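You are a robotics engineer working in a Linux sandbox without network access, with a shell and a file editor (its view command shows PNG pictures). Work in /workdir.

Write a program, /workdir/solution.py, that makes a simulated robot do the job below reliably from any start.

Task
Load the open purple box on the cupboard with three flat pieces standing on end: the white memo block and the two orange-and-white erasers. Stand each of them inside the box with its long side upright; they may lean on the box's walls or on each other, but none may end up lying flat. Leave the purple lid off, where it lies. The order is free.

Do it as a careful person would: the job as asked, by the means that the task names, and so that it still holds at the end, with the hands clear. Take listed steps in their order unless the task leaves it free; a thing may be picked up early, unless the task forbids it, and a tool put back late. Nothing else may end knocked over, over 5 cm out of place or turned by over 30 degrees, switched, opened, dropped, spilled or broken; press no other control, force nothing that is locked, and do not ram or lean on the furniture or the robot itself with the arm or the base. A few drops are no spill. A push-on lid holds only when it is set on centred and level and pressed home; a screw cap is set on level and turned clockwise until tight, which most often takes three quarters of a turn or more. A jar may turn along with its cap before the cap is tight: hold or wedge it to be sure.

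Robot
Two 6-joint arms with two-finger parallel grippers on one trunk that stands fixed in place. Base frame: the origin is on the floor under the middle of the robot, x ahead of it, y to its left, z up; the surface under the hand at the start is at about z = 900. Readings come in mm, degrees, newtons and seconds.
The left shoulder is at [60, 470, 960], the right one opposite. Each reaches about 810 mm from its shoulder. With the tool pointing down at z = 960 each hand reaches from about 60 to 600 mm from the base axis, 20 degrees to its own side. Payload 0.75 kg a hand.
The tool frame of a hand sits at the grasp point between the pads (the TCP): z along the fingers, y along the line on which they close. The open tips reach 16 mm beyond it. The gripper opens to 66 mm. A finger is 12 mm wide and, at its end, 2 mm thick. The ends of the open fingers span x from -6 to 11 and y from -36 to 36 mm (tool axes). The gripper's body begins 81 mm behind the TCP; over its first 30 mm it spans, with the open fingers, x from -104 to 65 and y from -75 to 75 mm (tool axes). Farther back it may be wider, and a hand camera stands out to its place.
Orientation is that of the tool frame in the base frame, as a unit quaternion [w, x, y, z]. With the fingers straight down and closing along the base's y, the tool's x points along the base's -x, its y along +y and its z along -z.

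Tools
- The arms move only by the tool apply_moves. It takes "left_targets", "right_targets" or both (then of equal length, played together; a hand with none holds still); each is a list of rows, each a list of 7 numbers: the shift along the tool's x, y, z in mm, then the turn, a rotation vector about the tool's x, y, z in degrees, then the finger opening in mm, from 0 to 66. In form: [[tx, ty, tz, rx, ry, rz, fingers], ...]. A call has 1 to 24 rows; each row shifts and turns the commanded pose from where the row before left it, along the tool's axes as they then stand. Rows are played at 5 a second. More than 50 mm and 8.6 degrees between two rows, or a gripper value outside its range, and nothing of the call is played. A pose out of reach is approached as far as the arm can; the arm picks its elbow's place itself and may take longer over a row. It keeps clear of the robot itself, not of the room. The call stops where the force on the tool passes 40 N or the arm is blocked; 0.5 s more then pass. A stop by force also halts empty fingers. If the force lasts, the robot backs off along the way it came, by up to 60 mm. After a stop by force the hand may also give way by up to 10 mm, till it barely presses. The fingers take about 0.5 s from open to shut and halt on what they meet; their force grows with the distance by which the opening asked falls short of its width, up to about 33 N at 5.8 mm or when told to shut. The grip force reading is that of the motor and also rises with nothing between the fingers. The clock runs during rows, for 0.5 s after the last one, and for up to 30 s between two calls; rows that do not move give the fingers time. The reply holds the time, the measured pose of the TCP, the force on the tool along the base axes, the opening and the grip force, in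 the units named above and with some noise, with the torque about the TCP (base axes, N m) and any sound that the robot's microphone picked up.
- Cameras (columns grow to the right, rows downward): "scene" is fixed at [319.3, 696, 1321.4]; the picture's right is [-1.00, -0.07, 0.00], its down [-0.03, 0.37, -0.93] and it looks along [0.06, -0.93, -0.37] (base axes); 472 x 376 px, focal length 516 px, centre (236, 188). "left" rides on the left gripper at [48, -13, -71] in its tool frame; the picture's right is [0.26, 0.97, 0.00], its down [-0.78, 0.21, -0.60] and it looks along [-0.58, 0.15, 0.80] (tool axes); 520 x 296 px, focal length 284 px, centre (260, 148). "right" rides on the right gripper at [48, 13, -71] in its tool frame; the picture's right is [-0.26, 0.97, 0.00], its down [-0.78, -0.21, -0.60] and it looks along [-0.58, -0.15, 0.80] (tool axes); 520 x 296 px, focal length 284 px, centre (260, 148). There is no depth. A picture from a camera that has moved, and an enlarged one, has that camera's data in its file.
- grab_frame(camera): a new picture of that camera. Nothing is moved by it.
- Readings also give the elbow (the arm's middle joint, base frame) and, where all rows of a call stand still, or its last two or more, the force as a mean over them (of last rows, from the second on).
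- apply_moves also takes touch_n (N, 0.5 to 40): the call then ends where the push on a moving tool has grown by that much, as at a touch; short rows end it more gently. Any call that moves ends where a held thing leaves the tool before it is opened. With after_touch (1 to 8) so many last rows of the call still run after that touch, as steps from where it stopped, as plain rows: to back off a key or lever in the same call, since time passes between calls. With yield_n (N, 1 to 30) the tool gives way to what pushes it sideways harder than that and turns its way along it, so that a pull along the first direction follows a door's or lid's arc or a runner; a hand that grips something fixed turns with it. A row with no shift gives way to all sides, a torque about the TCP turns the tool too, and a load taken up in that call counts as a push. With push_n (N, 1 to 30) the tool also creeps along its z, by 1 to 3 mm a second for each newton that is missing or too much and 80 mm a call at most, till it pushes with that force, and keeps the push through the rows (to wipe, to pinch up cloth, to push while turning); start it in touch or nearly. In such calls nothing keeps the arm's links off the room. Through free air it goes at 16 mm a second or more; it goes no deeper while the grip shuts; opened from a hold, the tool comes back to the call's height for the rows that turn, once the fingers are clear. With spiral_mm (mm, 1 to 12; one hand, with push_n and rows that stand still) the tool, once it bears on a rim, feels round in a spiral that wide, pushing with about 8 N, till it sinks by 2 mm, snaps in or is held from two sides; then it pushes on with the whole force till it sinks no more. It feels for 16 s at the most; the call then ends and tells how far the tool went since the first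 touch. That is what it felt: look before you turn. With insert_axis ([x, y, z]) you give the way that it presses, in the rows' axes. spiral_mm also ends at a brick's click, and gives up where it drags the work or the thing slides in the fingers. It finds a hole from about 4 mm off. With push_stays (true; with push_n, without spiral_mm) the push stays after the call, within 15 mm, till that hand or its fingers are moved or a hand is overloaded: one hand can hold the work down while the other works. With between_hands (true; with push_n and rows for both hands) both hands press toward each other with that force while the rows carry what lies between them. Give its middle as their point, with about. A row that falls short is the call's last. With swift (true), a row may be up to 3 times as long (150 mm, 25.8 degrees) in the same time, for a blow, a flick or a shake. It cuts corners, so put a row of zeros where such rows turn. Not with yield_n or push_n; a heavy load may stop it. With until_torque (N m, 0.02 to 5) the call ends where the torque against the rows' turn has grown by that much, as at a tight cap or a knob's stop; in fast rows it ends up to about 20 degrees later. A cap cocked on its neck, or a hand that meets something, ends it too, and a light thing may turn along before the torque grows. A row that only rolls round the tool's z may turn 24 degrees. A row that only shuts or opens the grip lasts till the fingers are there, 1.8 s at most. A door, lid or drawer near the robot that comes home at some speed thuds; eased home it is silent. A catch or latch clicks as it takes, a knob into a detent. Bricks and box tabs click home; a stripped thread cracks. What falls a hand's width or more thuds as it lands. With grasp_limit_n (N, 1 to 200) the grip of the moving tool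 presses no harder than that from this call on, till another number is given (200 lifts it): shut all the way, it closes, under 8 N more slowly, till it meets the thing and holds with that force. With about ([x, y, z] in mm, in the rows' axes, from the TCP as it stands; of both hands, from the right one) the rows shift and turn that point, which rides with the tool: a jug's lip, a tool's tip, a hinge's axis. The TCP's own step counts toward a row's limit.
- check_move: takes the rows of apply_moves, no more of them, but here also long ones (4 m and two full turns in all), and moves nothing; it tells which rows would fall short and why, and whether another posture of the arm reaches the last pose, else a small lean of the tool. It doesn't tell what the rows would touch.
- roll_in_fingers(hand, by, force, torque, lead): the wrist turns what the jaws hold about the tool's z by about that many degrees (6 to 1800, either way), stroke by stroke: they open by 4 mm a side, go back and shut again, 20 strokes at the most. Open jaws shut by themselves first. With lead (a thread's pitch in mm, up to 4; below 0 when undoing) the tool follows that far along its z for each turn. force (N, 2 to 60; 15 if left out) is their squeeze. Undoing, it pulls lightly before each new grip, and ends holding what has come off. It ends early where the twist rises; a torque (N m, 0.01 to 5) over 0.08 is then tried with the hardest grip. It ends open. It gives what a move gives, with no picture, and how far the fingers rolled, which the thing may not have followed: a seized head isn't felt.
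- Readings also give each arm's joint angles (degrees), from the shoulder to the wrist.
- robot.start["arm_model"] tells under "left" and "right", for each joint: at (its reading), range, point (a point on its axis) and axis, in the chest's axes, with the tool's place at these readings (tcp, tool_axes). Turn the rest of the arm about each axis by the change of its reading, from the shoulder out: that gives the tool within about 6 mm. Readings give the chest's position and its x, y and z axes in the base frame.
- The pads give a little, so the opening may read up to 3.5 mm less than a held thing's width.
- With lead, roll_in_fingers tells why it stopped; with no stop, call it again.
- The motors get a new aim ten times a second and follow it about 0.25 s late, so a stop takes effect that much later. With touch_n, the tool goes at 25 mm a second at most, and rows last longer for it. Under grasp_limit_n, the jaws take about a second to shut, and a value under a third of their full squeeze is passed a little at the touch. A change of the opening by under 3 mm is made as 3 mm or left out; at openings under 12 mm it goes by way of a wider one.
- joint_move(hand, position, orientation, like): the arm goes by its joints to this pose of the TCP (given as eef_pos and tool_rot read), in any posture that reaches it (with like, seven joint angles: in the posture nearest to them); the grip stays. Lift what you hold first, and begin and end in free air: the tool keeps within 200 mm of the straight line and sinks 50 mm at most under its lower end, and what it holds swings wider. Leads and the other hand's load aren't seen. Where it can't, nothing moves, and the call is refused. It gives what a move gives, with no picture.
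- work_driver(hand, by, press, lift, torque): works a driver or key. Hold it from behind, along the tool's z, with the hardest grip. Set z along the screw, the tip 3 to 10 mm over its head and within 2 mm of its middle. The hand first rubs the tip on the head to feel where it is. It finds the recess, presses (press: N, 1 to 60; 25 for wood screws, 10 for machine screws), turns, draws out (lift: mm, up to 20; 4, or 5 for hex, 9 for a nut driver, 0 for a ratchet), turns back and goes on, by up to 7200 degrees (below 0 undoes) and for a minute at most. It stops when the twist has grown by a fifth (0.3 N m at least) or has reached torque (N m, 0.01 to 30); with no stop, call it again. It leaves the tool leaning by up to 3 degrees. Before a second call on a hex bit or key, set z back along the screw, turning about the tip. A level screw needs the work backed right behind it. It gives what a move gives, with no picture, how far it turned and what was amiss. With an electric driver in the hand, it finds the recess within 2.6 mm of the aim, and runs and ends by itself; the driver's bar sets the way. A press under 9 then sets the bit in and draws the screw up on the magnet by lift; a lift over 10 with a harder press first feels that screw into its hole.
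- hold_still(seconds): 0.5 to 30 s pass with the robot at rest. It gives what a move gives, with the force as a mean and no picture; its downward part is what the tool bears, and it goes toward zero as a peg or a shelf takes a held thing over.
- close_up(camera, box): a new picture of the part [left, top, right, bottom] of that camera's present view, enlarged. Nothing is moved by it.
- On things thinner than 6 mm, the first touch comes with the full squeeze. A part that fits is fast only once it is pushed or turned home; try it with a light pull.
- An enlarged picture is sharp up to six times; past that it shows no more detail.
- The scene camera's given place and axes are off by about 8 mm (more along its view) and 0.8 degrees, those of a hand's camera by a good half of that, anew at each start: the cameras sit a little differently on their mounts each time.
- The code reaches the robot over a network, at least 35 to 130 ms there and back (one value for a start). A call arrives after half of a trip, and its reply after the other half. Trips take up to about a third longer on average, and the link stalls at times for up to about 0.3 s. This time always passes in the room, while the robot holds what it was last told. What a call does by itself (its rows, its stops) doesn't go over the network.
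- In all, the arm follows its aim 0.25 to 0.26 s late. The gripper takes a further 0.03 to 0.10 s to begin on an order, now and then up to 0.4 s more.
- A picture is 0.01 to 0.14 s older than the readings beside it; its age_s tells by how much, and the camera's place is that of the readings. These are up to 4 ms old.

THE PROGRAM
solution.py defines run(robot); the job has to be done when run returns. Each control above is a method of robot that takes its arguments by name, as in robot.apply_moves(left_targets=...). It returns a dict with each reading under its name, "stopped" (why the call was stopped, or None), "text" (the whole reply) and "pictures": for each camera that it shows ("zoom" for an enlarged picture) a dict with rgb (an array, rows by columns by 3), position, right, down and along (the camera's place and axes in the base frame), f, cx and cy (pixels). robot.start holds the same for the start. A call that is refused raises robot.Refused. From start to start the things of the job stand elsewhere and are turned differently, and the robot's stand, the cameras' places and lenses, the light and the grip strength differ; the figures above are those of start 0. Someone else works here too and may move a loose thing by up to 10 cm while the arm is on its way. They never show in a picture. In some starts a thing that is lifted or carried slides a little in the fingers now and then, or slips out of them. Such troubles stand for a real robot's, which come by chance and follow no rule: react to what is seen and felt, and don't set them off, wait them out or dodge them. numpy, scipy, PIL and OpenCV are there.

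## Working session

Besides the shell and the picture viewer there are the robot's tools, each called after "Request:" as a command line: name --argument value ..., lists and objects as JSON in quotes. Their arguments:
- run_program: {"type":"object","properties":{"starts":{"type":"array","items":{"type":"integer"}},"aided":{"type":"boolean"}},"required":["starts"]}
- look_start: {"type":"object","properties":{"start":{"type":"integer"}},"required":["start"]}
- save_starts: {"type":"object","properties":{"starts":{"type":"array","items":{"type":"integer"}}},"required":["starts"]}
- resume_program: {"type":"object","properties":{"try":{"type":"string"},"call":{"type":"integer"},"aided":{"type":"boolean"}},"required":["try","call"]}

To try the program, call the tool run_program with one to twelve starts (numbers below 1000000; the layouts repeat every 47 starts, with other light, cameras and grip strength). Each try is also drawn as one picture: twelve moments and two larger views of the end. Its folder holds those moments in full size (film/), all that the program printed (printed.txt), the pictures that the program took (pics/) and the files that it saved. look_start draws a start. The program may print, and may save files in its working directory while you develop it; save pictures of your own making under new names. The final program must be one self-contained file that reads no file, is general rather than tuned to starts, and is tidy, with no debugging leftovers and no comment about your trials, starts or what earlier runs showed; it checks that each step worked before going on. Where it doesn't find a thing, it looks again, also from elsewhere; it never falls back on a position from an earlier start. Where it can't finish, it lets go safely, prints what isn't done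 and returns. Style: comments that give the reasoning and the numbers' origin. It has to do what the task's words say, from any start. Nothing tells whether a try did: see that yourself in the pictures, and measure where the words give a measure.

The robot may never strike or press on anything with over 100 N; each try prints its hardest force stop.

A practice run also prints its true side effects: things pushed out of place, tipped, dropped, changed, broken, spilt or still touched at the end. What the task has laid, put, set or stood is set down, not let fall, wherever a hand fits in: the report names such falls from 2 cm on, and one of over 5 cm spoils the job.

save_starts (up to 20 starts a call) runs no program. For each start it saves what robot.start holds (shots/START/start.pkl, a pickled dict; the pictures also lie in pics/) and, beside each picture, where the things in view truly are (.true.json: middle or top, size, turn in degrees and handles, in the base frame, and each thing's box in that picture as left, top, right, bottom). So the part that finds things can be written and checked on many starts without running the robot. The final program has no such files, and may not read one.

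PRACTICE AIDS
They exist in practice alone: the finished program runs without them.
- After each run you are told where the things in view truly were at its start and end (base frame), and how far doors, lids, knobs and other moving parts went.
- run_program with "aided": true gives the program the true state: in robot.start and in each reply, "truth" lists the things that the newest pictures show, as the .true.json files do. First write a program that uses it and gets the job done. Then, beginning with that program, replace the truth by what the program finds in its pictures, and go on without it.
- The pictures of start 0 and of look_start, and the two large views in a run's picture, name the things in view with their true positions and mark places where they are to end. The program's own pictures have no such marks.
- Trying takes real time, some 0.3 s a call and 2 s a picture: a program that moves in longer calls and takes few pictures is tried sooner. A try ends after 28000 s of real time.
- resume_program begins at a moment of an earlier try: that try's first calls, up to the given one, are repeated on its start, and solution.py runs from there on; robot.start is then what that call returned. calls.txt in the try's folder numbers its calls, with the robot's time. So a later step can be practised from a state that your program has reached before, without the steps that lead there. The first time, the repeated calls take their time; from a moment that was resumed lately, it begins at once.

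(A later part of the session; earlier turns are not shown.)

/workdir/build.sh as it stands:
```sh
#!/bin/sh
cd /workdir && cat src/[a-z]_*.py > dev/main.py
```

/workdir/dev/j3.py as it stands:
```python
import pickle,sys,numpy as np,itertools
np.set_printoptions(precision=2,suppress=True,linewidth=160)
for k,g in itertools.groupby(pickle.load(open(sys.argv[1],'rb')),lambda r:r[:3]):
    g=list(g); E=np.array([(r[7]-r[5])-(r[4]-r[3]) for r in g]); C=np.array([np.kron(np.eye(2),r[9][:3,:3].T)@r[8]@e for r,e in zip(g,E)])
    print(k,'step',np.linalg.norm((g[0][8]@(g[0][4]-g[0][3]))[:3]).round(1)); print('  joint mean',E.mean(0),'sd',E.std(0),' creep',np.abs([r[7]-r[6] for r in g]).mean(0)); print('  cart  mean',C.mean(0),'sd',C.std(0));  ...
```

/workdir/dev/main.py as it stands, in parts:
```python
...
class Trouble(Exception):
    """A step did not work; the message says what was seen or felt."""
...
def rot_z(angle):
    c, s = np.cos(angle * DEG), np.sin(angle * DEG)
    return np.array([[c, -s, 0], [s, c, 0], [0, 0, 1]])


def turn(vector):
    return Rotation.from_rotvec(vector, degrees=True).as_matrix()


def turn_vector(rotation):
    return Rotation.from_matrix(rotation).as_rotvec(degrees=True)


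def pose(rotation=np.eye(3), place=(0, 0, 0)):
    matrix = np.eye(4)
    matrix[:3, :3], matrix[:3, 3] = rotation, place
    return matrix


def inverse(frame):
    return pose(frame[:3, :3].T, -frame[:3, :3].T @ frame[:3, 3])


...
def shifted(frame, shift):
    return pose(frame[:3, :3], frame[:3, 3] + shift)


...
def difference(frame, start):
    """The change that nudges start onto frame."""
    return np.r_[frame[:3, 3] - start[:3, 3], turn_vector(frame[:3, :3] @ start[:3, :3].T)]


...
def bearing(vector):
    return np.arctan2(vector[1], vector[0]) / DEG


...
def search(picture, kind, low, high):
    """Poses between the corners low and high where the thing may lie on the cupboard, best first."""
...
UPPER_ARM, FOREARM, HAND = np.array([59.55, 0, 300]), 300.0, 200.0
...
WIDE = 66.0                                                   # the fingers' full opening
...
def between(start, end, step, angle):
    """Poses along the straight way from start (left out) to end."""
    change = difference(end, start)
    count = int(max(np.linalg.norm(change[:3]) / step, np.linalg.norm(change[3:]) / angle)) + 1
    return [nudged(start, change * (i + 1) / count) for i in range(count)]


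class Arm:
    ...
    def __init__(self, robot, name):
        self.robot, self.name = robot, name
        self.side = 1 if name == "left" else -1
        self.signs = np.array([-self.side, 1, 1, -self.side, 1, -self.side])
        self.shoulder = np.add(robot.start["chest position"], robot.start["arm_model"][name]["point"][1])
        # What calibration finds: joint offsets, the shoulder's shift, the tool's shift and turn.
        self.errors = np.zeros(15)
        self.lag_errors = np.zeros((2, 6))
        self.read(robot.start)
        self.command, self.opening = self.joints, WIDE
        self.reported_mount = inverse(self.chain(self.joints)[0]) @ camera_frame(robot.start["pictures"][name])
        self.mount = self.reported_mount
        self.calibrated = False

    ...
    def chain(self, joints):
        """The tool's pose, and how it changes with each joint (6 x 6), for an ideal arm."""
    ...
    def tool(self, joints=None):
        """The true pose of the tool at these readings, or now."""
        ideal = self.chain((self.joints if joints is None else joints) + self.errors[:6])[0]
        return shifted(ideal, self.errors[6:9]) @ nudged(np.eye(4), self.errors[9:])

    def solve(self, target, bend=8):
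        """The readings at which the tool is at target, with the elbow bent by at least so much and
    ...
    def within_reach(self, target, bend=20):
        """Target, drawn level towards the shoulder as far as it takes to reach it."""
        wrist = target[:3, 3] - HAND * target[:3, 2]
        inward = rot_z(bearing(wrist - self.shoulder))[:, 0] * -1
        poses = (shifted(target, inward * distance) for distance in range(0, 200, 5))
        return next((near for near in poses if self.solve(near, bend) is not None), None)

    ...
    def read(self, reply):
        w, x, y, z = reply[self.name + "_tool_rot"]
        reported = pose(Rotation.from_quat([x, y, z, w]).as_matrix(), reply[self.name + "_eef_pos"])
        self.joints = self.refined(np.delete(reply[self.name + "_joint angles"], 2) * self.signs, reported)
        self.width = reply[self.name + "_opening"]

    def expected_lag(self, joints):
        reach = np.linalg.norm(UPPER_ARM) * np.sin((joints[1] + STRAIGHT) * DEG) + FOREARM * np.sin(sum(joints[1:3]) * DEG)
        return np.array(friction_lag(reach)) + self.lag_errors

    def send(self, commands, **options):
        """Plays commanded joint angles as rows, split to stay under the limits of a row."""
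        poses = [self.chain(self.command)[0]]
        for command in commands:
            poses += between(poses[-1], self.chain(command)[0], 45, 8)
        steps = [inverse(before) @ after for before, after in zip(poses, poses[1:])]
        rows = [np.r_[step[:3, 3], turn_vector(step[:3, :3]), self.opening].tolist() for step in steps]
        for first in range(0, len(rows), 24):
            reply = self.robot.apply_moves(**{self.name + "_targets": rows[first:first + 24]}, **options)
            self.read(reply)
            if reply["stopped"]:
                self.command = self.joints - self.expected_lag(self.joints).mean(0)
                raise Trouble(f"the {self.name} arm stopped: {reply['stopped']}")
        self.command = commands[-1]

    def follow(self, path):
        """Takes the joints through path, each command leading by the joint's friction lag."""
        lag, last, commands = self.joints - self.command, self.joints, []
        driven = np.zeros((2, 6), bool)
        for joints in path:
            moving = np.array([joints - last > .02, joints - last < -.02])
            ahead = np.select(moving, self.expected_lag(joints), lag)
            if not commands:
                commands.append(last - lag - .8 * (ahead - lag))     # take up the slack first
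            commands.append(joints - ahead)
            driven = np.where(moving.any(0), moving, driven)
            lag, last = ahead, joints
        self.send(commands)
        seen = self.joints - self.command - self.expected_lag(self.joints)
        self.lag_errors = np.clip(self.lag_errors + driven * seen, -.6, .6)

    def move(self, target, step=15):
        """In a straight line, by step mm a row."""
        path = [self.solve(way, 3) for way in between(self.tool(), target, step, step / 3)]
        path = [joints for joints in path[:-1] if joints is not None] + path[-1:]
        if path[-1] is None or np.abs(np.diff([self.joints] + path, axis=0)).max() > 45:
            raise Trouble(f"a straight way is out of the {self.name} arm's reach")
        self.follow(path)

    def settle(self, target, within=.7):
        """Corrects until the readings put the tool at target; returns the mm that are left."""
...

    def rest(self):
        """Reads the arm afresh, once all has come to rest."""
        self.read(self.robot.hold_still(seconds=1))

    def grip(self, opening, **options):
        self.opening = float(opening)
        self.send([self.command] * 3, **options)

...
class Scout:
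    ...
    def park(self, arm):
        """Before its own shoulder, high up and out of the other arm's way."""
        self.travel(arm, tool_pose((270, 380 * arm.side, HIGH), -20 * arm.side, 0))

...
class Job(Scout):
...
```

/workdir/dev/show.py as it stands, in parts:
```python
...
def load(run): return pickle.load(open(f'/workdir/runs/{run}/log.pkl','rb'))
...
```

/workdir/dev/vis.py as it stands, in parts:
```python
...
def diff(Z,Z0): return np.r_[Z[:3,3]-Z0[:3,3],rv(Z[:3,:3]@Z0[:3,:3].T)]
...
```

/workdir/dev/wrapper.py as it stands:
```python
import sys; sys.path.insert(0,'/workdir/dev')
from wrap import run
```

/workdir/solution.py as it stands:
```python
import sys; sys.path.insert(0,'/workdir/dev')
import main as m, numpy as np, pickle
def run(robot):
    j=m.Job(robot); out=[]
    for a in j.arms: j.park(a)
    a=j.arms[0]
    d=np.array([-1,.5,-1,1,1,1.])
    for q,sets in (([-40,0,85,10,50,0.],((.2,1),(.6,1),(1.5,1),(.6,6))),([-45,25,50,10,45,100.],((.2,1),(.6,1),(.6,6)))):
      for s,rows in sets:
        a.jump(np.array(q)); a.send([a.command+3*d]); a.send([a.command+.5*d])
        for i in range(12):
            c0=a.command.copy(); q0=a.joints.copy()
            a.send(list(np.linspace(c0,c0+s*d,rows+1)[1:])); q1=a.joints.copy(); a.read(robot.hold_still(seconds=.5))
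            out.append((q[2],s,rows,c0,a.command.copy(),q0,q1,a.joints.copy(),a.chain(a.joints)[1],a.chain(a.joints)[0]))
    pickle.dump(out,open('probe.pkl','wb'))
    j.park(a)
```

Request:
run_program --starts '[0]' --aided true

```text
start 0: the program ran to its end; ended at 219 s after 202 calls; force stops 0; side effects: none; picture: runs/017_start0/film.png
truly, at the start (base frame, mm): memo block middle [479.0, 24.0, 907.0], turned 42.0 degrees; eraser middle [353.0, 144.0, 906.0], turned 24.0 degrees; eraser middle [429.0, -72.0, 906.0], turned 106.0 degrees; slot box middle [540.0, -116.0, 929.0], turned 82.0 degrees; slotted lid middle [580.0, -240.0, 904.0], turned 0.0 degrees; notebook middle [580.0, 330.0, 906.0], turned 90.0 degrees
truly, at the end (base frame, mm): memo block middle [479.0, 24.0, 907.0], turned 42.0 degrees; eraser middle [353.0, 144.0, 906.0], turned 24.0 degrees; eraser middle [429.0, -72.0, 906.0], turned 106.0 degrees; book middle [543.0, 476.0, 1017.0], turned -90.0 degrees; notebook middle [580.0, 330.0, 906.0], turned 90.0 degrees; slotted lid middle [580.0, -240.0, 904.0], turned 0.0 degrees
```

```bash
cd /workdir; python3 dev/j3.py runs/017_start0/probe.pkl
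```

```text
(85, 0.2, 1) step 1.2
  joint mean [ 0.    0.02 -0.03 -0.01  0.02  0.02] sd [0.12 0.1  0.17 0.31 0.18 0.23]  creep [0.02 0.03 0.09 0.05 0.06 0.05]
  cart  mean [-0.04  0.01  0.07  0.    0.01  0.02] sd [0.43 0.49 0.25 0.18 0.11 0.17]
  elbow [-0.15 -0.2  -0.14  0.14  0.2   0.02 -0.28 -0.26  0.13 -0.06  0.13  0.1 ] ac 0.30
  wrist [ 0.06  0.14  0.25 -0.23 -0.21  0.07  0.36  0.04 -0.22  0.08 -0.06 -0.  ]
(85, 0.6, 1) step 3.5
  joint mean [-0.02  0.02 -0.03  0.03  0.02 -0.03] sd [0.15 0.09 0.15 0.27 0.22 0.24]  creep [0.05 0.03 0.07 0.09 0.05 0.03]
  cart  mean [-0.11 -0.03 -0.01 -0.01  0.   -0.  ] sd [0.42 0.61 0.4  0.14 0.17 0.17]
  elbow [ 0.13 -0.31 -0.11 -0.02 -0.04  0.17 -0.08 -0.01  0.17 -0.26  0.06 -0.09] ac -0.41
  wrist [-0.2   0.34  0.05 -0.26  0.2  -0.12 -0.2   0.14 -0.13  0.25 -0.18  0.32]
(85, 1.5, 1) step 8.8
  joint mean [-0.01 -0.01  0.01  0.01  0.01 -0.01] sd [0.15 0.22 0.38 0.2  0.33 0.24]  creep [0.05 0.07 0.15 0.08 0.1  0.09]
  cart  mean [-0.03 -0.1  -0.08  0.    0.    0.  ] sd [0.73 0.67 0.79 0.12 0.16 0.16]
  elbow [-0.55  0.41 -0.21  0.08  0.54 -0.32 -0.18  0.27 -0.18 -0.39  0.73 -0.12] ac -0.52
  wrist [ 0.44 -0.35  0.13  0.09 -0.5   0.3   0.21 -0.31  0.24  0.19 -0.54  0.26]
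(85, 0.6, 6) step 3.5
  joint mean [-0.01 -0.01 -0.02  0.01 -0.01 -0.03] sd [0.14 0.13 0.22 0.27 0.17 0.17]  creep [0.02 0.02 0.05 0.05 0.02 0.01]
  cart  mean [-0.17  0.   -0.15 -0.01 -0.04 -0.02] sd [0.78 0.35 0.73 0.15 0.1  0.29]
  elbow [-0.27  0.32 -0.09  0.22  0.05 -0.26 -0.29 -0.05  0.04 -0.22  0.36 -0.03] ac -0.28
  wrist [ 0.09 -0.3   0.15 -0.25  0.08 -0.01  0.28 -0.02  0.02  0.15 -0.26 -0.05]
(50, 0.2, 1) step 1.7
  joint mean [-0.02 -0.    0.01  0.03 -0.01  0.01] sd [0.1  0.09 0.2  0.34 0.2  0.26]  creep [0.02 0.02 0.05 0.03 0.03 0.02]
  cart  mean [-0.15  0.06 -0.   -0.01  0.01  0.04] sd [0.52 0.46 0.2  0.12 0.18 0.16]
  elbow [-0.2   0.1  -0.43 -0.31  0.03  0.08  0.16  0.16  0.14  0.21  0.09  0.13] ac 0.42
  wrist [ 0.   -0.11  0.58  0.17 -0.04 -0.13 -0.   -0.17 -0.18 -0.19 -0.06 -0.02]
(50, 0.6, 1) step 4.8
  joint mean [-0.01 -0.04 -0.01  0.01  0.01  0.02] sd [0.08 0.16 0.35 0.29 0.29 0.28]  creep [0.05 0.02 0.05 0.09 0.05 0.12]
  cart  mean [ 0.13  0.34 -0.42 -0.04  0.02  0.02] sd [0.56 1.12 1.21 0.12 0.2  0.19]
  elbow [-0.63  0.15  0.32 -0.69  0.32 -0.32  0.13 -0.25  0.3   0.03  0.2   0.29] ac -0.53
  wrist [ 0.49  0.08 -0.22  0.47 -0.35  0.37 -0.2  -0.03 -0.27  0.19 -0.18 -0.21]
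(50, 0.6, 6) step 4.8
  joint mean [ 0.01 -0.04 -0.02 -0.02  0.02  0.02] sd [0.11 0.16 0.34 0.34 0.28 0.28]  creep [0.01 0.02 0.06 0.03 0.03 0.02]
  cart  mean [ 0.24  0.24 -0.38 -0.03  0.01 -0.  ] sd [0.89 0.85 1.26 0.13 0.18 0.17]
  elbow [-0.31  0.14 -0.25  0.13 -0.29  0.04  0.04 -0.62  0.12  0.81 -0.19  0.16] ac -0.26
  wrist [ 0.42  0.02 -0.22  0.1   0.2  -0.25  0.08  0.47 -0.12 -0.53  0.24 -0.19]
```

```bash
cd /workdir; sed -n 30,33p runs/017_start0/calls.txt | cut -c1-400; python3 - <<'E'
s=open('solution.py').read()
s=s.replace("(([-40,0,85,10,50,0.],((.2,1),(.6,1),(1.5,1),(.6,6))),([-45,25,50,10,45,100.],((.2,1),(.6,1),(.6,6))))","(([-45,25,50,10,45,100.],((.6,24),(.3,24),(.6,12),(.05,1))),)").replace("range(12)","range(14)")
open('solution.py','w').write(s)
E
```

```text
30 30.4 s hold_still
31 31.1 s apply_moves
32 32.3 s hold_still
33 33.2 s joint_move
```

Request:
run_program --starts '[0]' --aided true

```text
start 0: the program ran to its end; ended at 290 s after 134 calls; force stops 0; side effects: none; picture: runs/018_start0/film.png
truly, at the start (base frame, mm): memo block middle [479.0, 24.0, 907.0], turned 42.0 degrees; eraser middle [353.0, 144.0, 906.0], turned 24.0 degrees; eraser middle [429.0, -72.0, 906.0], turned 106.0 degrees; slot box middle [540.0, -116.0, 929.0], turned 82.0 degrees; slotted lid middle [580.0, -240.0, 904.0], turned 0.0 degrees; notebook middle [580.0, 330.0, 906.0], turned 90.0 degrees
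truly, at the end (base frame, mm): memo block middle [479.0, 24.0, 907.0], turned 42.0 degrees; eraser middle [353.0, 144.0, 906.0], turned 24.0 degrees; eraser middle [429.0, -72.0, 906.0], turned 106.0 degrees; book middle [543.0, 476.0, 1017.0], turned -90.0 degrees; notebook middle [580.0, 330.0, 906.0], turned 90.0 degrees; slotted lid middle [580.0, -240.0, 904.0], turned 0.0 degrees
```

```bash
cd /workdir; python3 dev/j3.py runs/018_start0/probe.pkl
```

```text
(50, 0.6, 24) step 4.9
  joint mean [-0.05  0.22 -0.25  0.04  0.14 -0.04] sd [0.13 0.19 0.49 0.37 0.43 0.36]  creep [0.01 0.02 0.03 0.05 0.03 0.02]
  cart  mean [-0.7  -0.08  0.9   0.09 -0.03  0.01] sd [1.02 0.64 0.84 0.17 0.18 0.23]
  elbow [-0.93 -0.03 -0.36 -0.62 -0.35  0.34 -1.04  0.74 -0.67 -0.1  -0.75  0.23 -0.05  0.04] ac -0.65
  wrist [ 0.55 -0.12  0.15  0.64  0.11 -0.3   0.83 -0.86  0.65  0.1   0.19 -0.05  0.29 -0.16]
(50, 0.3, 24) step 2.4
  joint mean [ 0.02 -0.21  0.53  0.09 -0.42 -0.08] sd [0.1  0.04 0.45 0.28 0.32 0.33]  creep [0.01 0.01 0.03 0.02 0.02 0.01]
  cart  mean [-0.19 -0.68  0.09 -0.1   0.04  0.03] sd [1.32 1.69 1.45 0.17 0.14 0.19]
  elbow [ 0.03  1.03  0.14  0.48  0.97  1.    0.27  0.82  0.84  0.39  1.38  0.27  0.   -0.15] ac -0.11
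  wrist [-0.37 -0.87 -0.06 -0.24 -0.63 -0.72 -0.17 -0.59 -0.78 -0.14 -0.98 -0.07 -0.06 -0.15]
(50, 0.6, 12) step 4.9
  joint mean [ 0.01 -0.03  0.06 -0.02 -0.05  0.  ] sd [0.12 0.18 0.37 0.22 0.29 0.14]  creep [0.02 0.02 0.06 0.03 0.05 0.02]
  cart  mean [-0.04 -0.02 -0.   -0.03 -0.02 -0.01] sd [0.97 0.85 1.01 0.15 0.12 0.17]
  elbow [-0.13 -0.39  0.19 -0.3   0.57 -0.53 -0.17  0.85  0.36  0.08  0.02  0.34 -0.14  0.03] ac -0.20
  wrist [-0.07  0.16 -0.3   0.21 -0.33  0.44  0.16 -0.77 -0.22 -0.12  0.13  0.13  0.04 -0.17]
(50, 0.05, 1) step 0.4
  joint mean [-0.   -0.01 -0.02 -0.03 -0.03  0.02] sd [0.07 0.01 0.17 0.21 0.12 0.24]  creep [0.02 0.02 0.04 0.05 0.03 0.03]
  cart  mean [ 0.01  0.26 -0.13 -0.05 -0.01 -0.  ] sd [0.53 0.82 0.7  0.1  0.1  0.13]
  elbow [-0.07 -0.62  0.03  0.02  0.    0.01 -0.05  0.09  0.04  0.06  0.06  0.11  0.06  0.04] ac 0.10
  wrist [-0.02  0.34 -0.06 -0.04 -0.02  0.08 -0.04 -0.12 -0.04 -0.03 -0.05 -0.1  -0.23 -0.07]
```

```bash
cd /workdir; cp dev/wrapper.py solution.py; awk -F'[][ ]' '$2>=255 && $2<=292' runs/011_start0/log.txt | cut -c1-210; echo; awk -F'[][ ]' '$2>=340 && $2<=378' runs/011_start0/log.txt | cut -c1-210
```

```text
[256 294]  hold#93 True 0.98/0.58 [-0.4 -0.1  0.5  0.1 -0.   0. ] at [ 559.   -95.5 1000.5] yaw 77.2 tilt 86.4 w 21.0 m[479,24,907] t0; e[519,-80,935] t90; e[555,-96,1000] t86;
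[257 294] LOOK FAILED #94 box
[258 296]   move right [ 556.5 -106.6 1120. ] err [-1.2  0.9 -2.4 -0.3  0.4  0.1] q [ 28.  37.  36.  30.  77. 132.] F [-27.6, -12.7, -13.3]
[261 309]   swing right [ 489.4  -92.6 1116.3] q [  56.   31.   46.  -47.   83. -118.] dq [-0.2  0.   0.3  0.6  0.2 -0.1]
[262 310]   move right [ 490.   -91.6 1053.2] err [-1.7  0.3  1.6 -0.1 -0.1 -0.4] q [  57.   29.   61.  -50.   73. -107.] F [14.2, 21.1, 4.3]
[264 310]  hold#96 True 0.98/0.59 [-1.6  0.2  1.4 -0.2  0.3  0.6] at [ 499.2  -93.  1018.6] yaw -14.2 tilt 86.4 w 21.0 m[479,24,907] t0; e[519,-80,935] t90; e[496,-94,1018] t86;
[266 310]  seen#98 right box 0.84/0.71 spot 5 dc 2.9 [ 536.7 -116.4  928.7] yaw 81.2 tilt 0.5 d [ 0.7 -0.5 -0.1]
[267 313]   move right [ 553.2 -101.2 1035.3] err [-0.8  4.3  0.6  1.  -0.   0.3] q [  50.   38.   51.  -47.   69. -115.] F [-17.4, -18.0, -5.1]
[269 313]  hold#100 True 0.99/0.59 [-0.2  0.   0.3 -0.1 -0.  -0.2] at [563.3 -97.9 999.2] yaw -19.1 tilt 85.8 w 21.0 m[479,24,907] t0; e[519,-80,935] t90; e[560,-99,998] t85;
[271 313]  seen#102 right box 0.85/0.47 spot 5 dc 10.4 [ 537.  -116.2  929.5] yaw 81.0 tilt 1.0 d [0.3 0.2 0.9]
[272 314]   move right [ 553.4 -101.1 1036.5] err [ 0.4 -0.5 -0.3 -0.3  0.2  0.3] q [  50.   37.   51.  -47.   69. -115.] F [18.6, 23.3, 2.6]
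[272 314]   settle right 0.7 [ 0.4 -0.5 -0.3 -0.3  0.2  0.3]
[273 317]   move right [ 564.2 -102.7  978. ] err [-0.5 -1.3 -2.6 -1.   0.1 -0.2] q [  49.   40.   58.  -50.   62. -109.] F [0.9, 5.0, 6.2]
[278 322]   settle right 1.2 [-0.8  0.3 -0.8  0.1 -0.   0.1]
[279 323]   move right [ 565.3 -102.8  972. ] err [-0.4 -0.2  1.2 -0.1 -0.1 -0.2] q [  49.   40.   58.  -50.   61. -108.] F [-12.6, -12.4, 0.2]
[279 323] let go [ 575.8 -104.8  936.5] yaw -7.5 tilt 86.1 q [58. 61.]
[280 324]   grip right 29.0 29.0 0.1
[281 327]   move right [ 525.2  -96.9 1017.2] err [0.  2.3 1.  0.5 0.  0.2] q [  53.   34.   61.  -50.   66. -108.] F [16.2, 20.1, 2.0]
[282 328]   move right [ 491.1  -91.7 1056.5] err [ 1.8 -0.5  3.8  0.5 -0.5 -0.2] q [  56.   29.   61.  -50.   72. -108.] F [0.5, -0.2, -8.6]
[283 330]   grip right 66.0 65.8 0.0
[285 330]  seen#104 right box 0.88/0.75 spot 5 dc 4.1 [ 537.1 -115.9  928.8] yaw 81.2 tilt 0.6 d [ 0.   0.3 -0.7]
[287 330]  standing#106 True eras 0.92/1.00 [ 574.4 -103.2  936.3] lean 1
[287 330] PUT done m[479,24,907] t0; e[519,-80,935] t90; e[569,-105,935] t90;
[287 330] PICK memo block left -1 25 cost 3.3
[289 335]   jump right [ 268.6 -382.5 1165.4] q [ 25. -21.  91.  -5. 112.   4.] dq [-0.3 -0.5  0.3 -0.2 -0.  -0.2]
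[291 338]   jump left [441.   70.3 993.9] q [-48.  23.  74.   4.  58.   3.] dq [-0.2  0.2 -0.4  0.   0.2  0. ]
[292 339]   grip left 66.0 65.8 0.0

[341 387]  hold#122 True 0.86/0.81 [ 0.   0.   0.  -0.1 -0.1 -0.1] at [ 439.3   82.  1029.6] yaw 127.7 tilt 0.5 w 57.0 m[437,79,1030] t0; e[519,-80,935] t90; e[569,-105,935] t90;
[343 395]   swing left [ 472.9  -64.2 1064.4] q [-59.  32.  64.  41.  28. 138.] dq [ 0.  -0.3 -0.1 -0.2 -0.1 -0.1]
[345 395] hold#124 True 0.97/0.81 [-1.6  0.1  2.7  0.1  2.2  0.1] at [ 483.2  -72.8 1031.2] yaw 115.3 tilt 90.6 w 57.0 m[480,-76,1032] t90; e[519,-80,935] t90; e[569,-105,935] t90;
[347 395] LOOK FAILED #126 box
[348 398]   move left [ 521.9 -103.5 1043.1] err [-0.4  1.5 -2.6  0.3 -0.1  0.2] q [-57.  52.  30.  26.  41. 155.] F [-15.7, 25.5, -5.6]
[350 398]  hold#128 True 0.98/0.81 [-0.1  0.   0.1 -0.  -0.1 -0. ] at [ 530.8 -109.4 1006.6] yaw -45.0 tilt 87.8 w 57.0 m[528,-113,1007] t87; e[519,-80,935] t90; e[569,-105,935] t90;
[352 398]  seen#130 left box 1.00/0.48 spot 5 dc 3.1 [ 535.7 -115.   929.5] yaw 81.6 tilt 0.4 d [-1.4  0.9  0.7]
[353 400]   move left [ 520.4 -102.6 1043.8] err [-2.2 -2.6  0.8 -0.1  0.1 -0.6] q [-57.  52.  29.  25.  41. 156.] F [14.7, -24.1, 1.3]
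[358 405]   settle left 8.5 [-0.4 -0.4 -8.5  1.5  0.4 -0.2]
[359 407]   move left [ 528.9 -109.4  985.3] err [-0.7  2.5  4.8 -0.3  0.5  0.4] q [-57.  54.  36.  30.  34. 150.] F [-0.6, -2.9, 6.4]
[364 412]   settle left 4.3 [-0.5 -0.6  4.2 -0.1 -0.3 -0.3]
[365 414]   move left [ 529.7 -110.1  979.3] err [ 0.4 -2.1  9.8 -0.8 -1.  -0.2] q [-57.  55.  34.  31.  32. 150.] F [1.2, -2.2, 10.4]
[366 415]   move left [ 529.7 -110.1  978.3] err [ 0.  -1.6 10.6 -0.9 -0.9 -0.1] q [-57.  55.  35.  31.  32. 150.] F [4.7, -10.6, 10.6]
[367 417]   move left [ 529.7 -110.1  978.3] err [-1.  -0.3 10.6 -0.8 -0.5 -0. ] q [-57.  55.  36.  31.  32. 150.] F [6.5, -14.5, 15.5]
[367 417] let go [ 538.3 -118.4  955.3] yaw -25.9 tilt 88.9 q [36. 32.]
[368 418]   grip left 65.0 64.8 0.1
[369 421]   move left [ 492.3  -80.1 1014.3] err [ -1.   -0.1 -14.2   0.8   1.3   0. ] q [-58.  41.  58.  37.  27. 141.] F [14.1, -23.7, -1.5]
[370 422]   move left [ 471.2  -63.2 1063.8] err [-1.6 -0.1 -1.5  0.1  1.1  0.5] q [-59.  32.  61.  35.  32. 143.] F [12.0, -20.0, 1.3]
[371 424]   grip left 66.0 65.1 0.0
[373 424]  seen#132 left box 0.91/0.66 spot 8 dc 3.5 [ 527.8 -108.1  929.4] yaw 84.5 tilt 0.7 d [-7.8  6.9 -0.1]
[375 424]  standing#134 True memo 0.66/0.99 [ 537.3 -119.3  945.1] lean 10
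[375 424] PUT done m[530,-116,945] t90; e[510,-74,935] t90; e[561,-96,935] t90;
[377 428]   jump left [ 269.6  381.5 1164.3] q [-26. -21.  91.   5. 109.  -4.] dq [-0.  -0.6  0.7  0.4 -0.7 -0.4]
```

```bash
cd /workdir; python3 - <<'E'
import re,glob,numpy as np
R=[]
for f in glob.glob('runs/01[01]_*/log.txt')+glob.glob('runs/009_*/log.txt'):
    for l in open(f):
        m=re.search(r"move .* q \[(.*?)\] F \[(.*?)\]",l)
        if m: R.append((float(m[1].split()[2]),np.linalg.norm([float(x) for x in m[2].split(',')])))
R=np.array(R)
for a,b in((0,22),(22,27),(27,32),(32,37),(37,45),(45,55),(55,70),(70,180)):
    s=R[(R[:,0]>=a)&(R[:,0]<b),1]
    if len(s): print(a,b,len(s),np.percentile(s,[50,90,100]).round(1))
E
grep -h STOP -A0 runs/0*/log.txt | cut -c1-300; cat runs/011_start0/printed.txt; grep -n "PICK\|TROUBLE\|LOOK F" runs/011_start0/log.txt runs/011_start4/log.txt | cut -c1-120 | head -40
```

```text
22 27 1 [26.7 26.7 26.7]
27 32 16 [26.9 30.7 31.4]
32 37 36 [19.6 32.6 37.4]
37 45 19 [28.2 32.2 35.9]
45 55 21 [24.4 29.9 30.7]
55 70 59 [21.3 27.2 29.3]
70 180 134 [ 9.  19.6 25.6]
[308 354] STOP time_s: 354.1
Trouble: the fingers do not get round the eraser
Trouble: the eraser has been moved
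Trouble: the left arm stopped: stopped in row 7 (left hand): the held thing left the tool; the commanded pose is now the measured one
Trouble: the eraser is not seen standing in the box
Trouble: a piece is nowhere to be seen
Trouble: a piece is nowhere to be seen
done t 588.9 calls 524
runs/011_start0/log.txt:43:[77 76] PICK eraser right 1 40 cost 0.7
runs/011_start0/log.txt:50:[90 98] TROUBLE in pick the fingers do not get round the eraser
runs/011_start0/log.txt:54:[92 102] PICK eraser right 1 40 cost 3.7
runs/011_start0/log.txt:58:[97 112] TROUBLE in pick the eraser has been moved
runs/011_start0/log.txt:62:[99 116] PICK eraser right 1 35 cost 3.3
runs/011_start0/log.txt:108:[180 205] PICK eraser left -1 25 cost 0.0
runs/011_start0/log.txt:133:[212 248] PICK eraser right -1 35 cost 0.8
runs/011_start0/log.txt:155:[246 286] LOOK FAILED #87 box
runs/011_start0/log.txt:163:[257 294] LOOK FAILED #94 box
runs/011_start0/log.txt:185:[287 330] PICK memo block left -1 25 cost 3.3
runs/011_start0/log.txt:217:[308 354] TROUBLE in send the left arm stopped: stopped in row 7 (left hand): the held thing
runs/011_start0/log.txt:223:[315 362] PICK memo block left -1 25 cost 3.3
runs/011_start0/log.txt:239:[347 395] LOOK FAILED #126 box
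runs/011_start4/log.txt:38:[67 71] PICK eraser left -1 35 cost 2.9
runs/011_start4/log.txt:44:[76 90] LOOK FAILED #29 eraser
runs/011_start4/log.txt:45:[76 90] TROUBLE in pick the eraser is no longer where it was
runs/011_start4/log.txt:51:[82 98] PICK eraser left -1 35 cost 3.0
runs/011_start4/log.txt:84:[134 157] PICK eraser left -1 35 cost 4.2
runs/011_start4/log.txt:117:[189 219] PICK memo block left -1 35 cost 1.9
runs/011_start4/log.txt:131:[210 241] TROUBLE in put there is no way into the box with the memo block as it is held
runs/011_start4/log.txt:134:[211 244] TROUBLE in lay a pose is out of the left arm's reach
```

```bash
cd /workdir; sed -n '43,61p;210,222p' runs/011_start0/log.txt | cut -c1-200; echo; sed -n '38,50p;117,134p' runs/011_start4/log.txt | cut -c1-200; python3 - <<'E'
import pickle
for r in ('011_start0','011_start4'):
    L=pickle.load(open('runs/%s/log.pkl'%r,'rb')); last={}
    for p in L['pics'][:45]:
        T=p['truth']; T=T.get('things',T) if isinstance(T,dict) else T
        s=[[int(v) for v in t['centre'][:2]] for t in T or [] if t['name']=='eraser']
        if s and s!=last: print(r,p['call'],s); last=s
E
```

```text
[77 76] PICK eraser right 1 40 cost 0.7
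[79 86]   jump left [ 266.9  380.9 1165.7] q [-26. -21.  91.   4. 111.  -4.] dq [ 0.1 -0.3  0.1 -0.2  0.5  0.1]
[81 89]   jump right [291.3 115.7 982.5] q [ 79.  42.  50. -38.  66.  62.] dq [-0.   0.1 -0.2  0.8 -0.1 -0.3]
[82 90]   grip right 38.0 38.1 0.1
[84 90]  seen#32 right eraser 0.96/1.00 spot 3 dc 9.1 [357.  146.8 904.9] yaw 23.6 tilt 0.2 d [-1.5  1.3 -0.6]
[85 93]   move right [326.7 133.5 936.1] err [-1.9 -2.3 -1.3 -0.2  0.8 -0.5] q [ 77.  52.  40. -38.  66.  60.] F [-8.3, -28.9, -2.4]
[90 98]   settle right 5.5 [ 0.2 -0.4 -5.4 -0.6  0.3 -0.1]
[90 98] TROUBLE in pick the fingers do not get round the eraser
[90 98] RECOVER m[479,24,907] t0; e[353,60,906] t0; e[429,-72,906] t0;
[91 101]   move right [ 317.8   99.3 1050. ] err [ 0.1  0.3  5.1  0.4 -0.   0.5] q [ 77.  43.  35. -36.  78.  51.] F [-0.2, -2.1, -8.5]
[92 102]   grip right 66.0 66.1 0.1
[92 102] PICK eraser right 1 40 cost 3.7
[94 110]   jump right [291.3 118.3 987.4] q [ 80.  43.  48. -40.  68.  61.] dq [-0.  -0.5  0.2 -0.5 -0.6 -0.1]
[95 112]   grip right 38.0 38.1 0.1
[97 112]  seen#34 right eraser 0.97/0.94 spot 4 dc 8.6 [358.1  62.5 904.6] yaw 17.4 tilt 0.4 d [  1.1 -84.3  -0.2]
[97 112] TROUBLE in pick the eraser has been moved
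[97 112] RECOVER m[479,24,907] t0; e[353,60,906] t0; e[429,-72,906] t0;
[98 114]   move right [ 289.4  113.7 1050. ] err [-0.7 -1.4  0.7 -0.2  0.  -0.2] q [ 80.  44.  34. -38.  79.  54.] F [-3.5, -17.7, -6.0]
[99 116]   grip right 66.0 66.1 0.1
right_moment: [0.23, -0.3, 0.07]
right_opening: 65.8
right_finger_force: 0.0
right_joint angles: [25.2, -21.5, 0.0, 91.4, -5.5, 111.8, 3.6]
right_elbow: [11.1, -492.9, 1260.9]
left j
[308 354]   text stopped in row 7 (left hand): the held thing left the tool; the commanded pose is now the measured one
[308 354] TROUBLE in send the left arm stopped: stopped in row 7 (left hand): the held thing left the tool; the commanded pose is now the measured one
[308 354] RECOVER m[439,73,907] t0; e[519,-80,935] t90; e[569,-105,935] t90;
[310 357]   move left [ 459.7   54.7 1050. ] err [-0.9 -0.1 -7.8  0.4  0.8 -0. ] q [-48.  29.  56.   4.  71.   2.] F [-15.1, 17.2, -8.1]
[311 358]   grip left 66.0 66.1 0.1
[313 362]   jump left [ 449.3  209.  1170. ] q [-51.  -2.  88.  49.  60. 120.] dq [-0.1 -0.4 -0.2 -0.  -0.4 -0.1]
[315 362]  seen#114 left memo block 0.97/1.00 spot 7 dc 1.0 [443.4  74.9 906.9] yaw 128.1 tilt 0.3 d [-0.1 -0.7 -0.2]

[67 71] PICK eraser left -1 35 cost 2.9
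[69 83]   jump left [368.   73.7 987.1] q [-63.  17.  88.  33.  59. -70.] dq [ 0.1  0.2 -0.  -0.4 -0.1 -0. ]
[70 85]   grip left 38.0 38.2 0.0
[72 85]  seen#28 left eraser 0.92/1.00 spot 2 dc 2.4 [433.3  64.6 905.6] yaw 172.5 tilt 0.3 d [-0.5 -0.4 -1.8]
[73 88]   move left [402.1  68.7 937.1] err [ 0.4 -3.1 -1.8 -0.3  0.4 -0.2] q [-60.  24.  88.  36.  51. -72.] F [-8.6, 13.0, 0.3]
[75 90]   settle left 0.6 [-0.  -0.5 -0.4 -0.3  0.1 -0. ]
[76 90] LOOK FAILED #29 eraser
[76 90] TROUBLE in pick the eraser is no longer where it was
[76 90] RECOVER m[701,161,907] t0; e[481,131,906] t0; e[445,-32,906] t0;
[77 93]   move left [ 402.1   68.2 1050. ] err [-1.9 -1.2 -1.3  0.3  0.2 -0.3] q [-60.  19.  74.  30.  68. -60.] F [2.2, -0.2, -8.7]
[78 94]   grip left 66.0 65.9 0.1
[80 98]   jump left [ 449.7  210.  1166.7] q [-49.  -2.  88.  46.  61. 118.] dq [ 0.   0.1 -0.6 -0.5  0.5  0.3]
[82 98]  seen#31 left eraser 0.90/1.00 spot 4 dc 4.3 [481.7 132.9 906.8] yaw 168.1 tilt 0.5 d [0.1 0.7 1. ]
[189 219] PICK memo block left -1 35 cost 1.9
[191 224]   jump left [640.1 201.5 986.3] q [-24.  37.  55.  -5.  54.   9.] dq [ 0.1  0.  -0.   0.   0.4 -0.5]
[192 226]   grip left 66.0 65.9 0.1
[194 226]  seen#73 left memo block 1.00/1.00 spot 1 dc 2.5 [701.6 161.2 907.9] yaw 147.6 tilt 0.1 d [-1.3  1.3  0.5]
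[195 228]   move left [669.  181.9 940.7] err [-0.4  0.5 -1.4  0.2  0.5  0.1] q [-24.  48.  44.  -5.  54.   8.] F [-26.6, 13.2, -3.9]
[200 234]   settle left 1.3 [-1.  -0.7 -0.6  0.1  0.2  0.1]
[202 234]  seen#75 left memo block 1.00/1.00 spot 1 dc 1.9 [701.9 161.  907.8] yaw 147.6 tilt 0.1 d [ 0.3 -0.2 -0.1]
[203 236]   move left [673.2 179.2 920.4] err [-0.4  0.5  0.8  0.1  0.2  0.2] q [-24.  50.  45.  -5.  52.   9.] F [-24.0, 11.1, -1.5]
[203 236]   settle left 1.0 [-0.4  0.5  0.8  0.1  0.2  0.2]
[204 237]   grip left 0 56.9 25.6
[206 237]  hold#77 True 0.99/0.82 [-0.5  0.3  0.7 -0.   0.1 -0.2] at [702.7 160.9 907.6] yaw 147.8 tilt 0.1 w 56.9 m[702,161,907] t0; e[621,-1,935] t90; e[648,26,935] t90;
[207 239]   move left [669.3 181.7 940.6] err [ 0.8 -0.1 -2.3  0.1  0.   0.1] q [-24.  48.  44.  -5.  54.   9.] F [26.1, -12.7, -0.9]
[208 241]   move left [ 651.   189.8 1040.6] err [ 0.3  0.4 -1.6 -0.1 -0.2 -0.4] q [-24.  43.  34.  -5.  68.   8.] F [0.6, 0.0, -7.5]
[210 241] hold#79 True 0.77/0.30 [ -2.4  -0.6 -29.8  -0.2 -64.2   0.1] at [ 666.9  179.2 1050.7] yaw 146.7 tilt 64.3 w 56.9 m[679,172,1025] t0; e[621,-1,935] t90; e[648,26,935] t90;
[210 241] TROUBLE in put there is no way into the box with the memo block as it is held
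[210 241] RECOVER m[679,172,1025] t0; e[621,-1,935] t90; e[648,26,935] t90;
[211 244] LAY [701.9 161.  907.8] yaw 147.6 tilt 0.1
[211 244] TROUBLE in lay a pose is out of the left arm's reach
011_start0 9 [[353, 144], [429, -72]]
011_start0 96 [[353, 60], [429, -72]]
011_start0 120 [[354, 60], [429, -72]]
011_start0 123 [[348, 56], [429, -72]]
011_start0 129 [[516, -153], [429, -72]]
011_start0 130 [[517, -153], [429, -72]]
011_start4 9 [[433, 63], [445, -32]]
011_start4 76 [[481, 131], [445, -32]]
011_start4 97 [[481, 131], [446, -32]]
011_start4 101 [[481, 131], [445, -27]]
011_start4 105 [[481, 131], [587, 66]]
011_start4 110 [[481, 131], [634, 28]]
```

```bash
cd /workdir; cp -r src src_v1; python3 - <<'E'
s=open('src/d_arm.py').read()
a=s.index("    def send(self"); b=s.index("    def rest(self)")
new='''    def send(self, commands, **options):
        """Plays commanded joint angles as rows, split to stay under the limits of a row."""
        poses, rows = [self.chain(self.command)[0]], []
        for command in commands:
            poses += between(poses[-1], self.chain(command)[0], 45, 8)
        for target in poses[1:]:
            # Rows count to a tenth only, so what is rounded off is carried over to the next.
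            step = inverse(self.aim) @ target
            row = np.r_[step[:3, 3], turn_vector(step[:3, :3])].round(1)
            self.aim = self.aim @ pose(turn(row[3:]), row[:3])
            rows.append([*row.tolist(), self.opening])
        self.command = commands[-1]
        for first in range(0, len(rows), 24):
            self.take(self.robot.apply_moves(**{self.name + "_targets": rows[first:first + 24]}, **options))

    def follow(self, path, free=True):
        """Takes the joints through path, each command leading by the joint's friction lag.
        If the hand ends free of any touch, what it is left short of improves those lags."""
        lag, last, commands = self.joints - self.command, self.joints, []
        runs = np.zeros(6)        # how far each joint has gone since it last turned back
        for joints in path:
            change = np.where(np.abs(joints - last) > .02, joints - last, 0)
            ahead = np.select([change > 0, change < 0], self.expected_lag(joints), lag)
            if not commands:
                commands.append(last - lag - .8 * (ahead - lag))     # take up the slack first
            commands.append(joints - ahead)
            runs = np.where(change * runs < 0, change, runs + change)
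            lag, last = ahead, joints
        self.send(commands)
        if free:
            # A Kalman step.  The robot's own aim scatters from move to move by .35 mm and .12
            # degrees, which is a degree at a stretched elbow; a lag is known to .35 degrees.
            driven = np.flatnonzero(np.abs(runs) > .25)
            scatter = (np.linalg.inv(self.chain(self.joints)[1]) * np.repeat([.35, .12], 3))[driven]
            gain = np.linalg.inv(np.eye(len(driven)) + scatter @ scatter.T / .35 ** 2)
            self.lag_errors[(runs[driven] < 0).astype(int), driven] += gain @ (self.joints - last)[driven]
            self.lag_errors = np.clip(self.lag_errors, -1, 1)

    def move(self, target, step=15, free=True):
        """In a straight line, by step mm a row."""
        path = [self.solve(way, 3) for way in between(self.tool(), target, step, step / 3)]
        path = [joints for joints in path[:-1] if joints is not None] + path[-1:]
        if path[-1] is None or np.abs(np.diff([self.joints] + path, axis=0)).max() > 45:
            raise Trouble(f"a straight way is out of the {self.name} arm's reach")
        self.follow(path, free)

    def settle(self, target, within):
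        """Corrects until the readings put the tool at target; returns the mm that are left.
        The joints slide true only when all of them move, so each try takes a short run-up."""
        inward = rot_z(bearing(target[:3, 3] - HAND * target[:3, 2] - self.shoulder))[:, 0] * -1
        for tries in itertools.count():
            left = np.linalg.norm((target - self.tool())[:3, 3])
            if left < within * (1 + tries / 3) or tries == 5:
                return left
            self.move(shifted(target, 3 * inward + (0, 0, 5)), 4)
            self.move(target, 4)

    def swing(self, joints):
        """By the joints, for long ways in free air."""
        count = int(np.abs(joints - self.joints).max() / 5) + 2
        self.follow(np.linspace(self.joints, joints, count)[1:])

    def jump(self, joints):
        """The robot's own joint move, which also brings its command and ours back into step."""
        rising, falling = self.expected_lag(joints)
        command = joints - np.where(joints > self.joints, rising, falling)
        target = self.chain(command)[0]
        try:
            reply = self.robot.joint_move(
                hand=self.name, position=target[:3, 3].tolist(),
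                orientation=np.roll(Rotation.from_matrix(target[:3, :3]).as_quat(), 1).tolist(),
                like=np.insert(command * self.signs, 2, 0).tolist())
        except self.robot.Refused:
            return self.swing(joints)
        self.command, self.aim = command, target
        self.take(reply)
        self.send([command])       # a still row lets the arm come to rest

    def relax(self):
        """Takes back what the command presses with, so that the hand stays put when it lets go."""
        self.send([self.joints - self.expected_lag(self.joints).mean(0)])

'''
s=s[:a]+new+s[b:]
s=s.replace('''    def expected_lag(self, joints):''','''    def take(self, reply):
        """Reads the reply to a move.  After a stop the robot commands the pose that it measures."""
        self.read(reply)
        if reply["stopped"]:
            self.command, self.aim = self.joints, self.chain(self.joints)[0]
            raise Trouble(f"the {self.name} arm stopped: {reply['stopped']}")

    def expected_lag(self, joints):''')
s=s.replace("self.command, self.opening = self.joints, WIDE","self.command, self.aim, self.opening = self.joints, self.chain(self.joints)[0], WIDE")
open('src/d_arm.py','w').write(s)
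E
./build.sh; cat > solution.py <<'E'
import sys; sys.path.insert(0,'/workdir/dev')
import main as m, numpy as np, pickle
def run(robot):
    j=m.Job(robot); out=[]; rng=np.random.default_rng(1)
    for a in j.arms: j.park(a)
    a=j.arms[0]; a.read(robot.start); a.rest()
    for el in (24,28,32,36,42,50,65,85,26,34,45,100):
        q=np.array([rng.uniform(-60,-30),0,el,rng.uniform(-45,45),rng.uniform(30,65),rng.uniform(-150,150)])
        for s in np.arange(70,-30,-.5):
            q[1]=s
            if a.tool(q)[2,3]>1040: break
        T=a.tool(q); f=T[:3,2]*(1,1,0); f/=np.linalg.norm(f)
        R=a.within_reach(m.shifted(T,(0,0,85)-75*f)); En=a.within_reach(m.shifted(T,(0,0,60)-24*f),8)
        a.jump(a.solve(R)); rec=[]
        def r(tag,t): rec.append((tag,m.difference(a.tool(),t),a.joints-a.command,a.joints-a.solve(t,3)))
        a.move(En); r('entry',En); a.move(T,8); r('down',T)
        inward=m.rot_z(m.bearing(T[:3,3]-200*T[:3,2]-a.shoulder))[:,0]*-1
        for i in range(3):
            P=m.shifted(T,3*inward+(0,0,5)); a.move(P,4); r('pre',P); a.move(T,4); r('again',T)
        a.relax(); r('relax',T); a.grip(50); r('grip',T); U=a.within_reach(m.shifted(T,(0,0,20)),8); a.move(U,5); r('up',U); a.grip(66)
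        out.append((q,rec,a.lag_errors.copy()))
    pickle.dump(out,open('probe.pkl','wb'))
    j.park(a)
E
cat > dev/j4.py <<'E'
import pickle,sys,numpy as np
np.set_printoptions(precision=1,suppress=True,linewidth=200)
for q,rec,le in pickle.load(open(sys.argv[1],'rb')):
    print('el %3d '%q[2]+' '.join('%s %.1f/%+.1f'%(t[:2],np.hypot(*d[:2]),d[2]) for t,d,_,_ in rec),le[:,1:3].ravel())
E
```

```text
(no output)
```

Request:
run_program --starts '[0,7]' --aided true

```text
start 0: the program ran to its end; ended at 252 s after 175 calls; force stops 0; side effects: none; picture: runs/019_start0/film.png
truly, at the start (base frame, mm): memo block middle [479.0, 24.0, 907.0], turned 42.0 degrees; eraser middle [353.0, 144.0, 906.0], turned 24.0 degrees; eraser middle [429.0, -72.0, 906.0], turned 106.0 degrees; slot box middle [540.0, -116.0, 929.0], turned 82.0 degrees; slotted lid middle [580.0, -240.0, 904.0], turned 0.0 degrees; notebook middle [580.0, 330.0, 906.0], turned 90.0 degrees
truly, at the end (base frame, mm): memo block middle [479.0, 24.0, 907.0], turned 42.0 degrees; eraser middle [353.0, 144.0, 906.0], turned 24.0 degrees; eraser middle [429.0, -72.0, 906.0], turned 106.0 degrees; book middle [543.0, 476.0, 1017.0], turned -90.0 degrees; notebook middle [580.0, 330.0, 906.0], turned 90.0 degrees; slotted lid middle [580.0, -240.0, 904.0], turned 0.0 degrees

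start 7: the program ran to its end; ended at 259 s after 175 calls; force stops 0; side effects: none; picture: runs/019_start7/film.png
truly, at the start (base frame, mm): memo block middle [433.0, 196.0, 907.0], turned 160.0 degrees; eraser middle [329.0, 132.0, 906.0], turned 19.0 degrees; eraser middle [362.0, 8.0, 906.0], turned -106.0 degrees; notebook middle [580.0, 430.0, 906.0], turned 90.0 degrees; slot box middle [544.0, 50.0, 929.0], turned -63.0 degrees; book middle [543.0, 576.0, 1017.0], turned -90.0 degrees; slotted lid middle [580.0, -140.0, 904.0], turned 0.0 degrees; book middle [543.0, 613.0, 1017.0], turned -90.0 degrees
truly, at the end (base frame, mm): memo block middle [433.0, 196.0, 907.0], turned 160.0 degrees; eraser middle [329.0, 132.0, 906.0], turned 19.0 degrees; eraser middle [362.0, 8.0, 906.0], turned -106.0 degrees; book middle [543.0, 576.0, 1017.0], turned -90.0 degrees; book middle [543.0, 613.0, 1017.0], turned -90.0 degrees; notebook middle [580.0, 430.0, 906.0], turned 90.0 degrees
```

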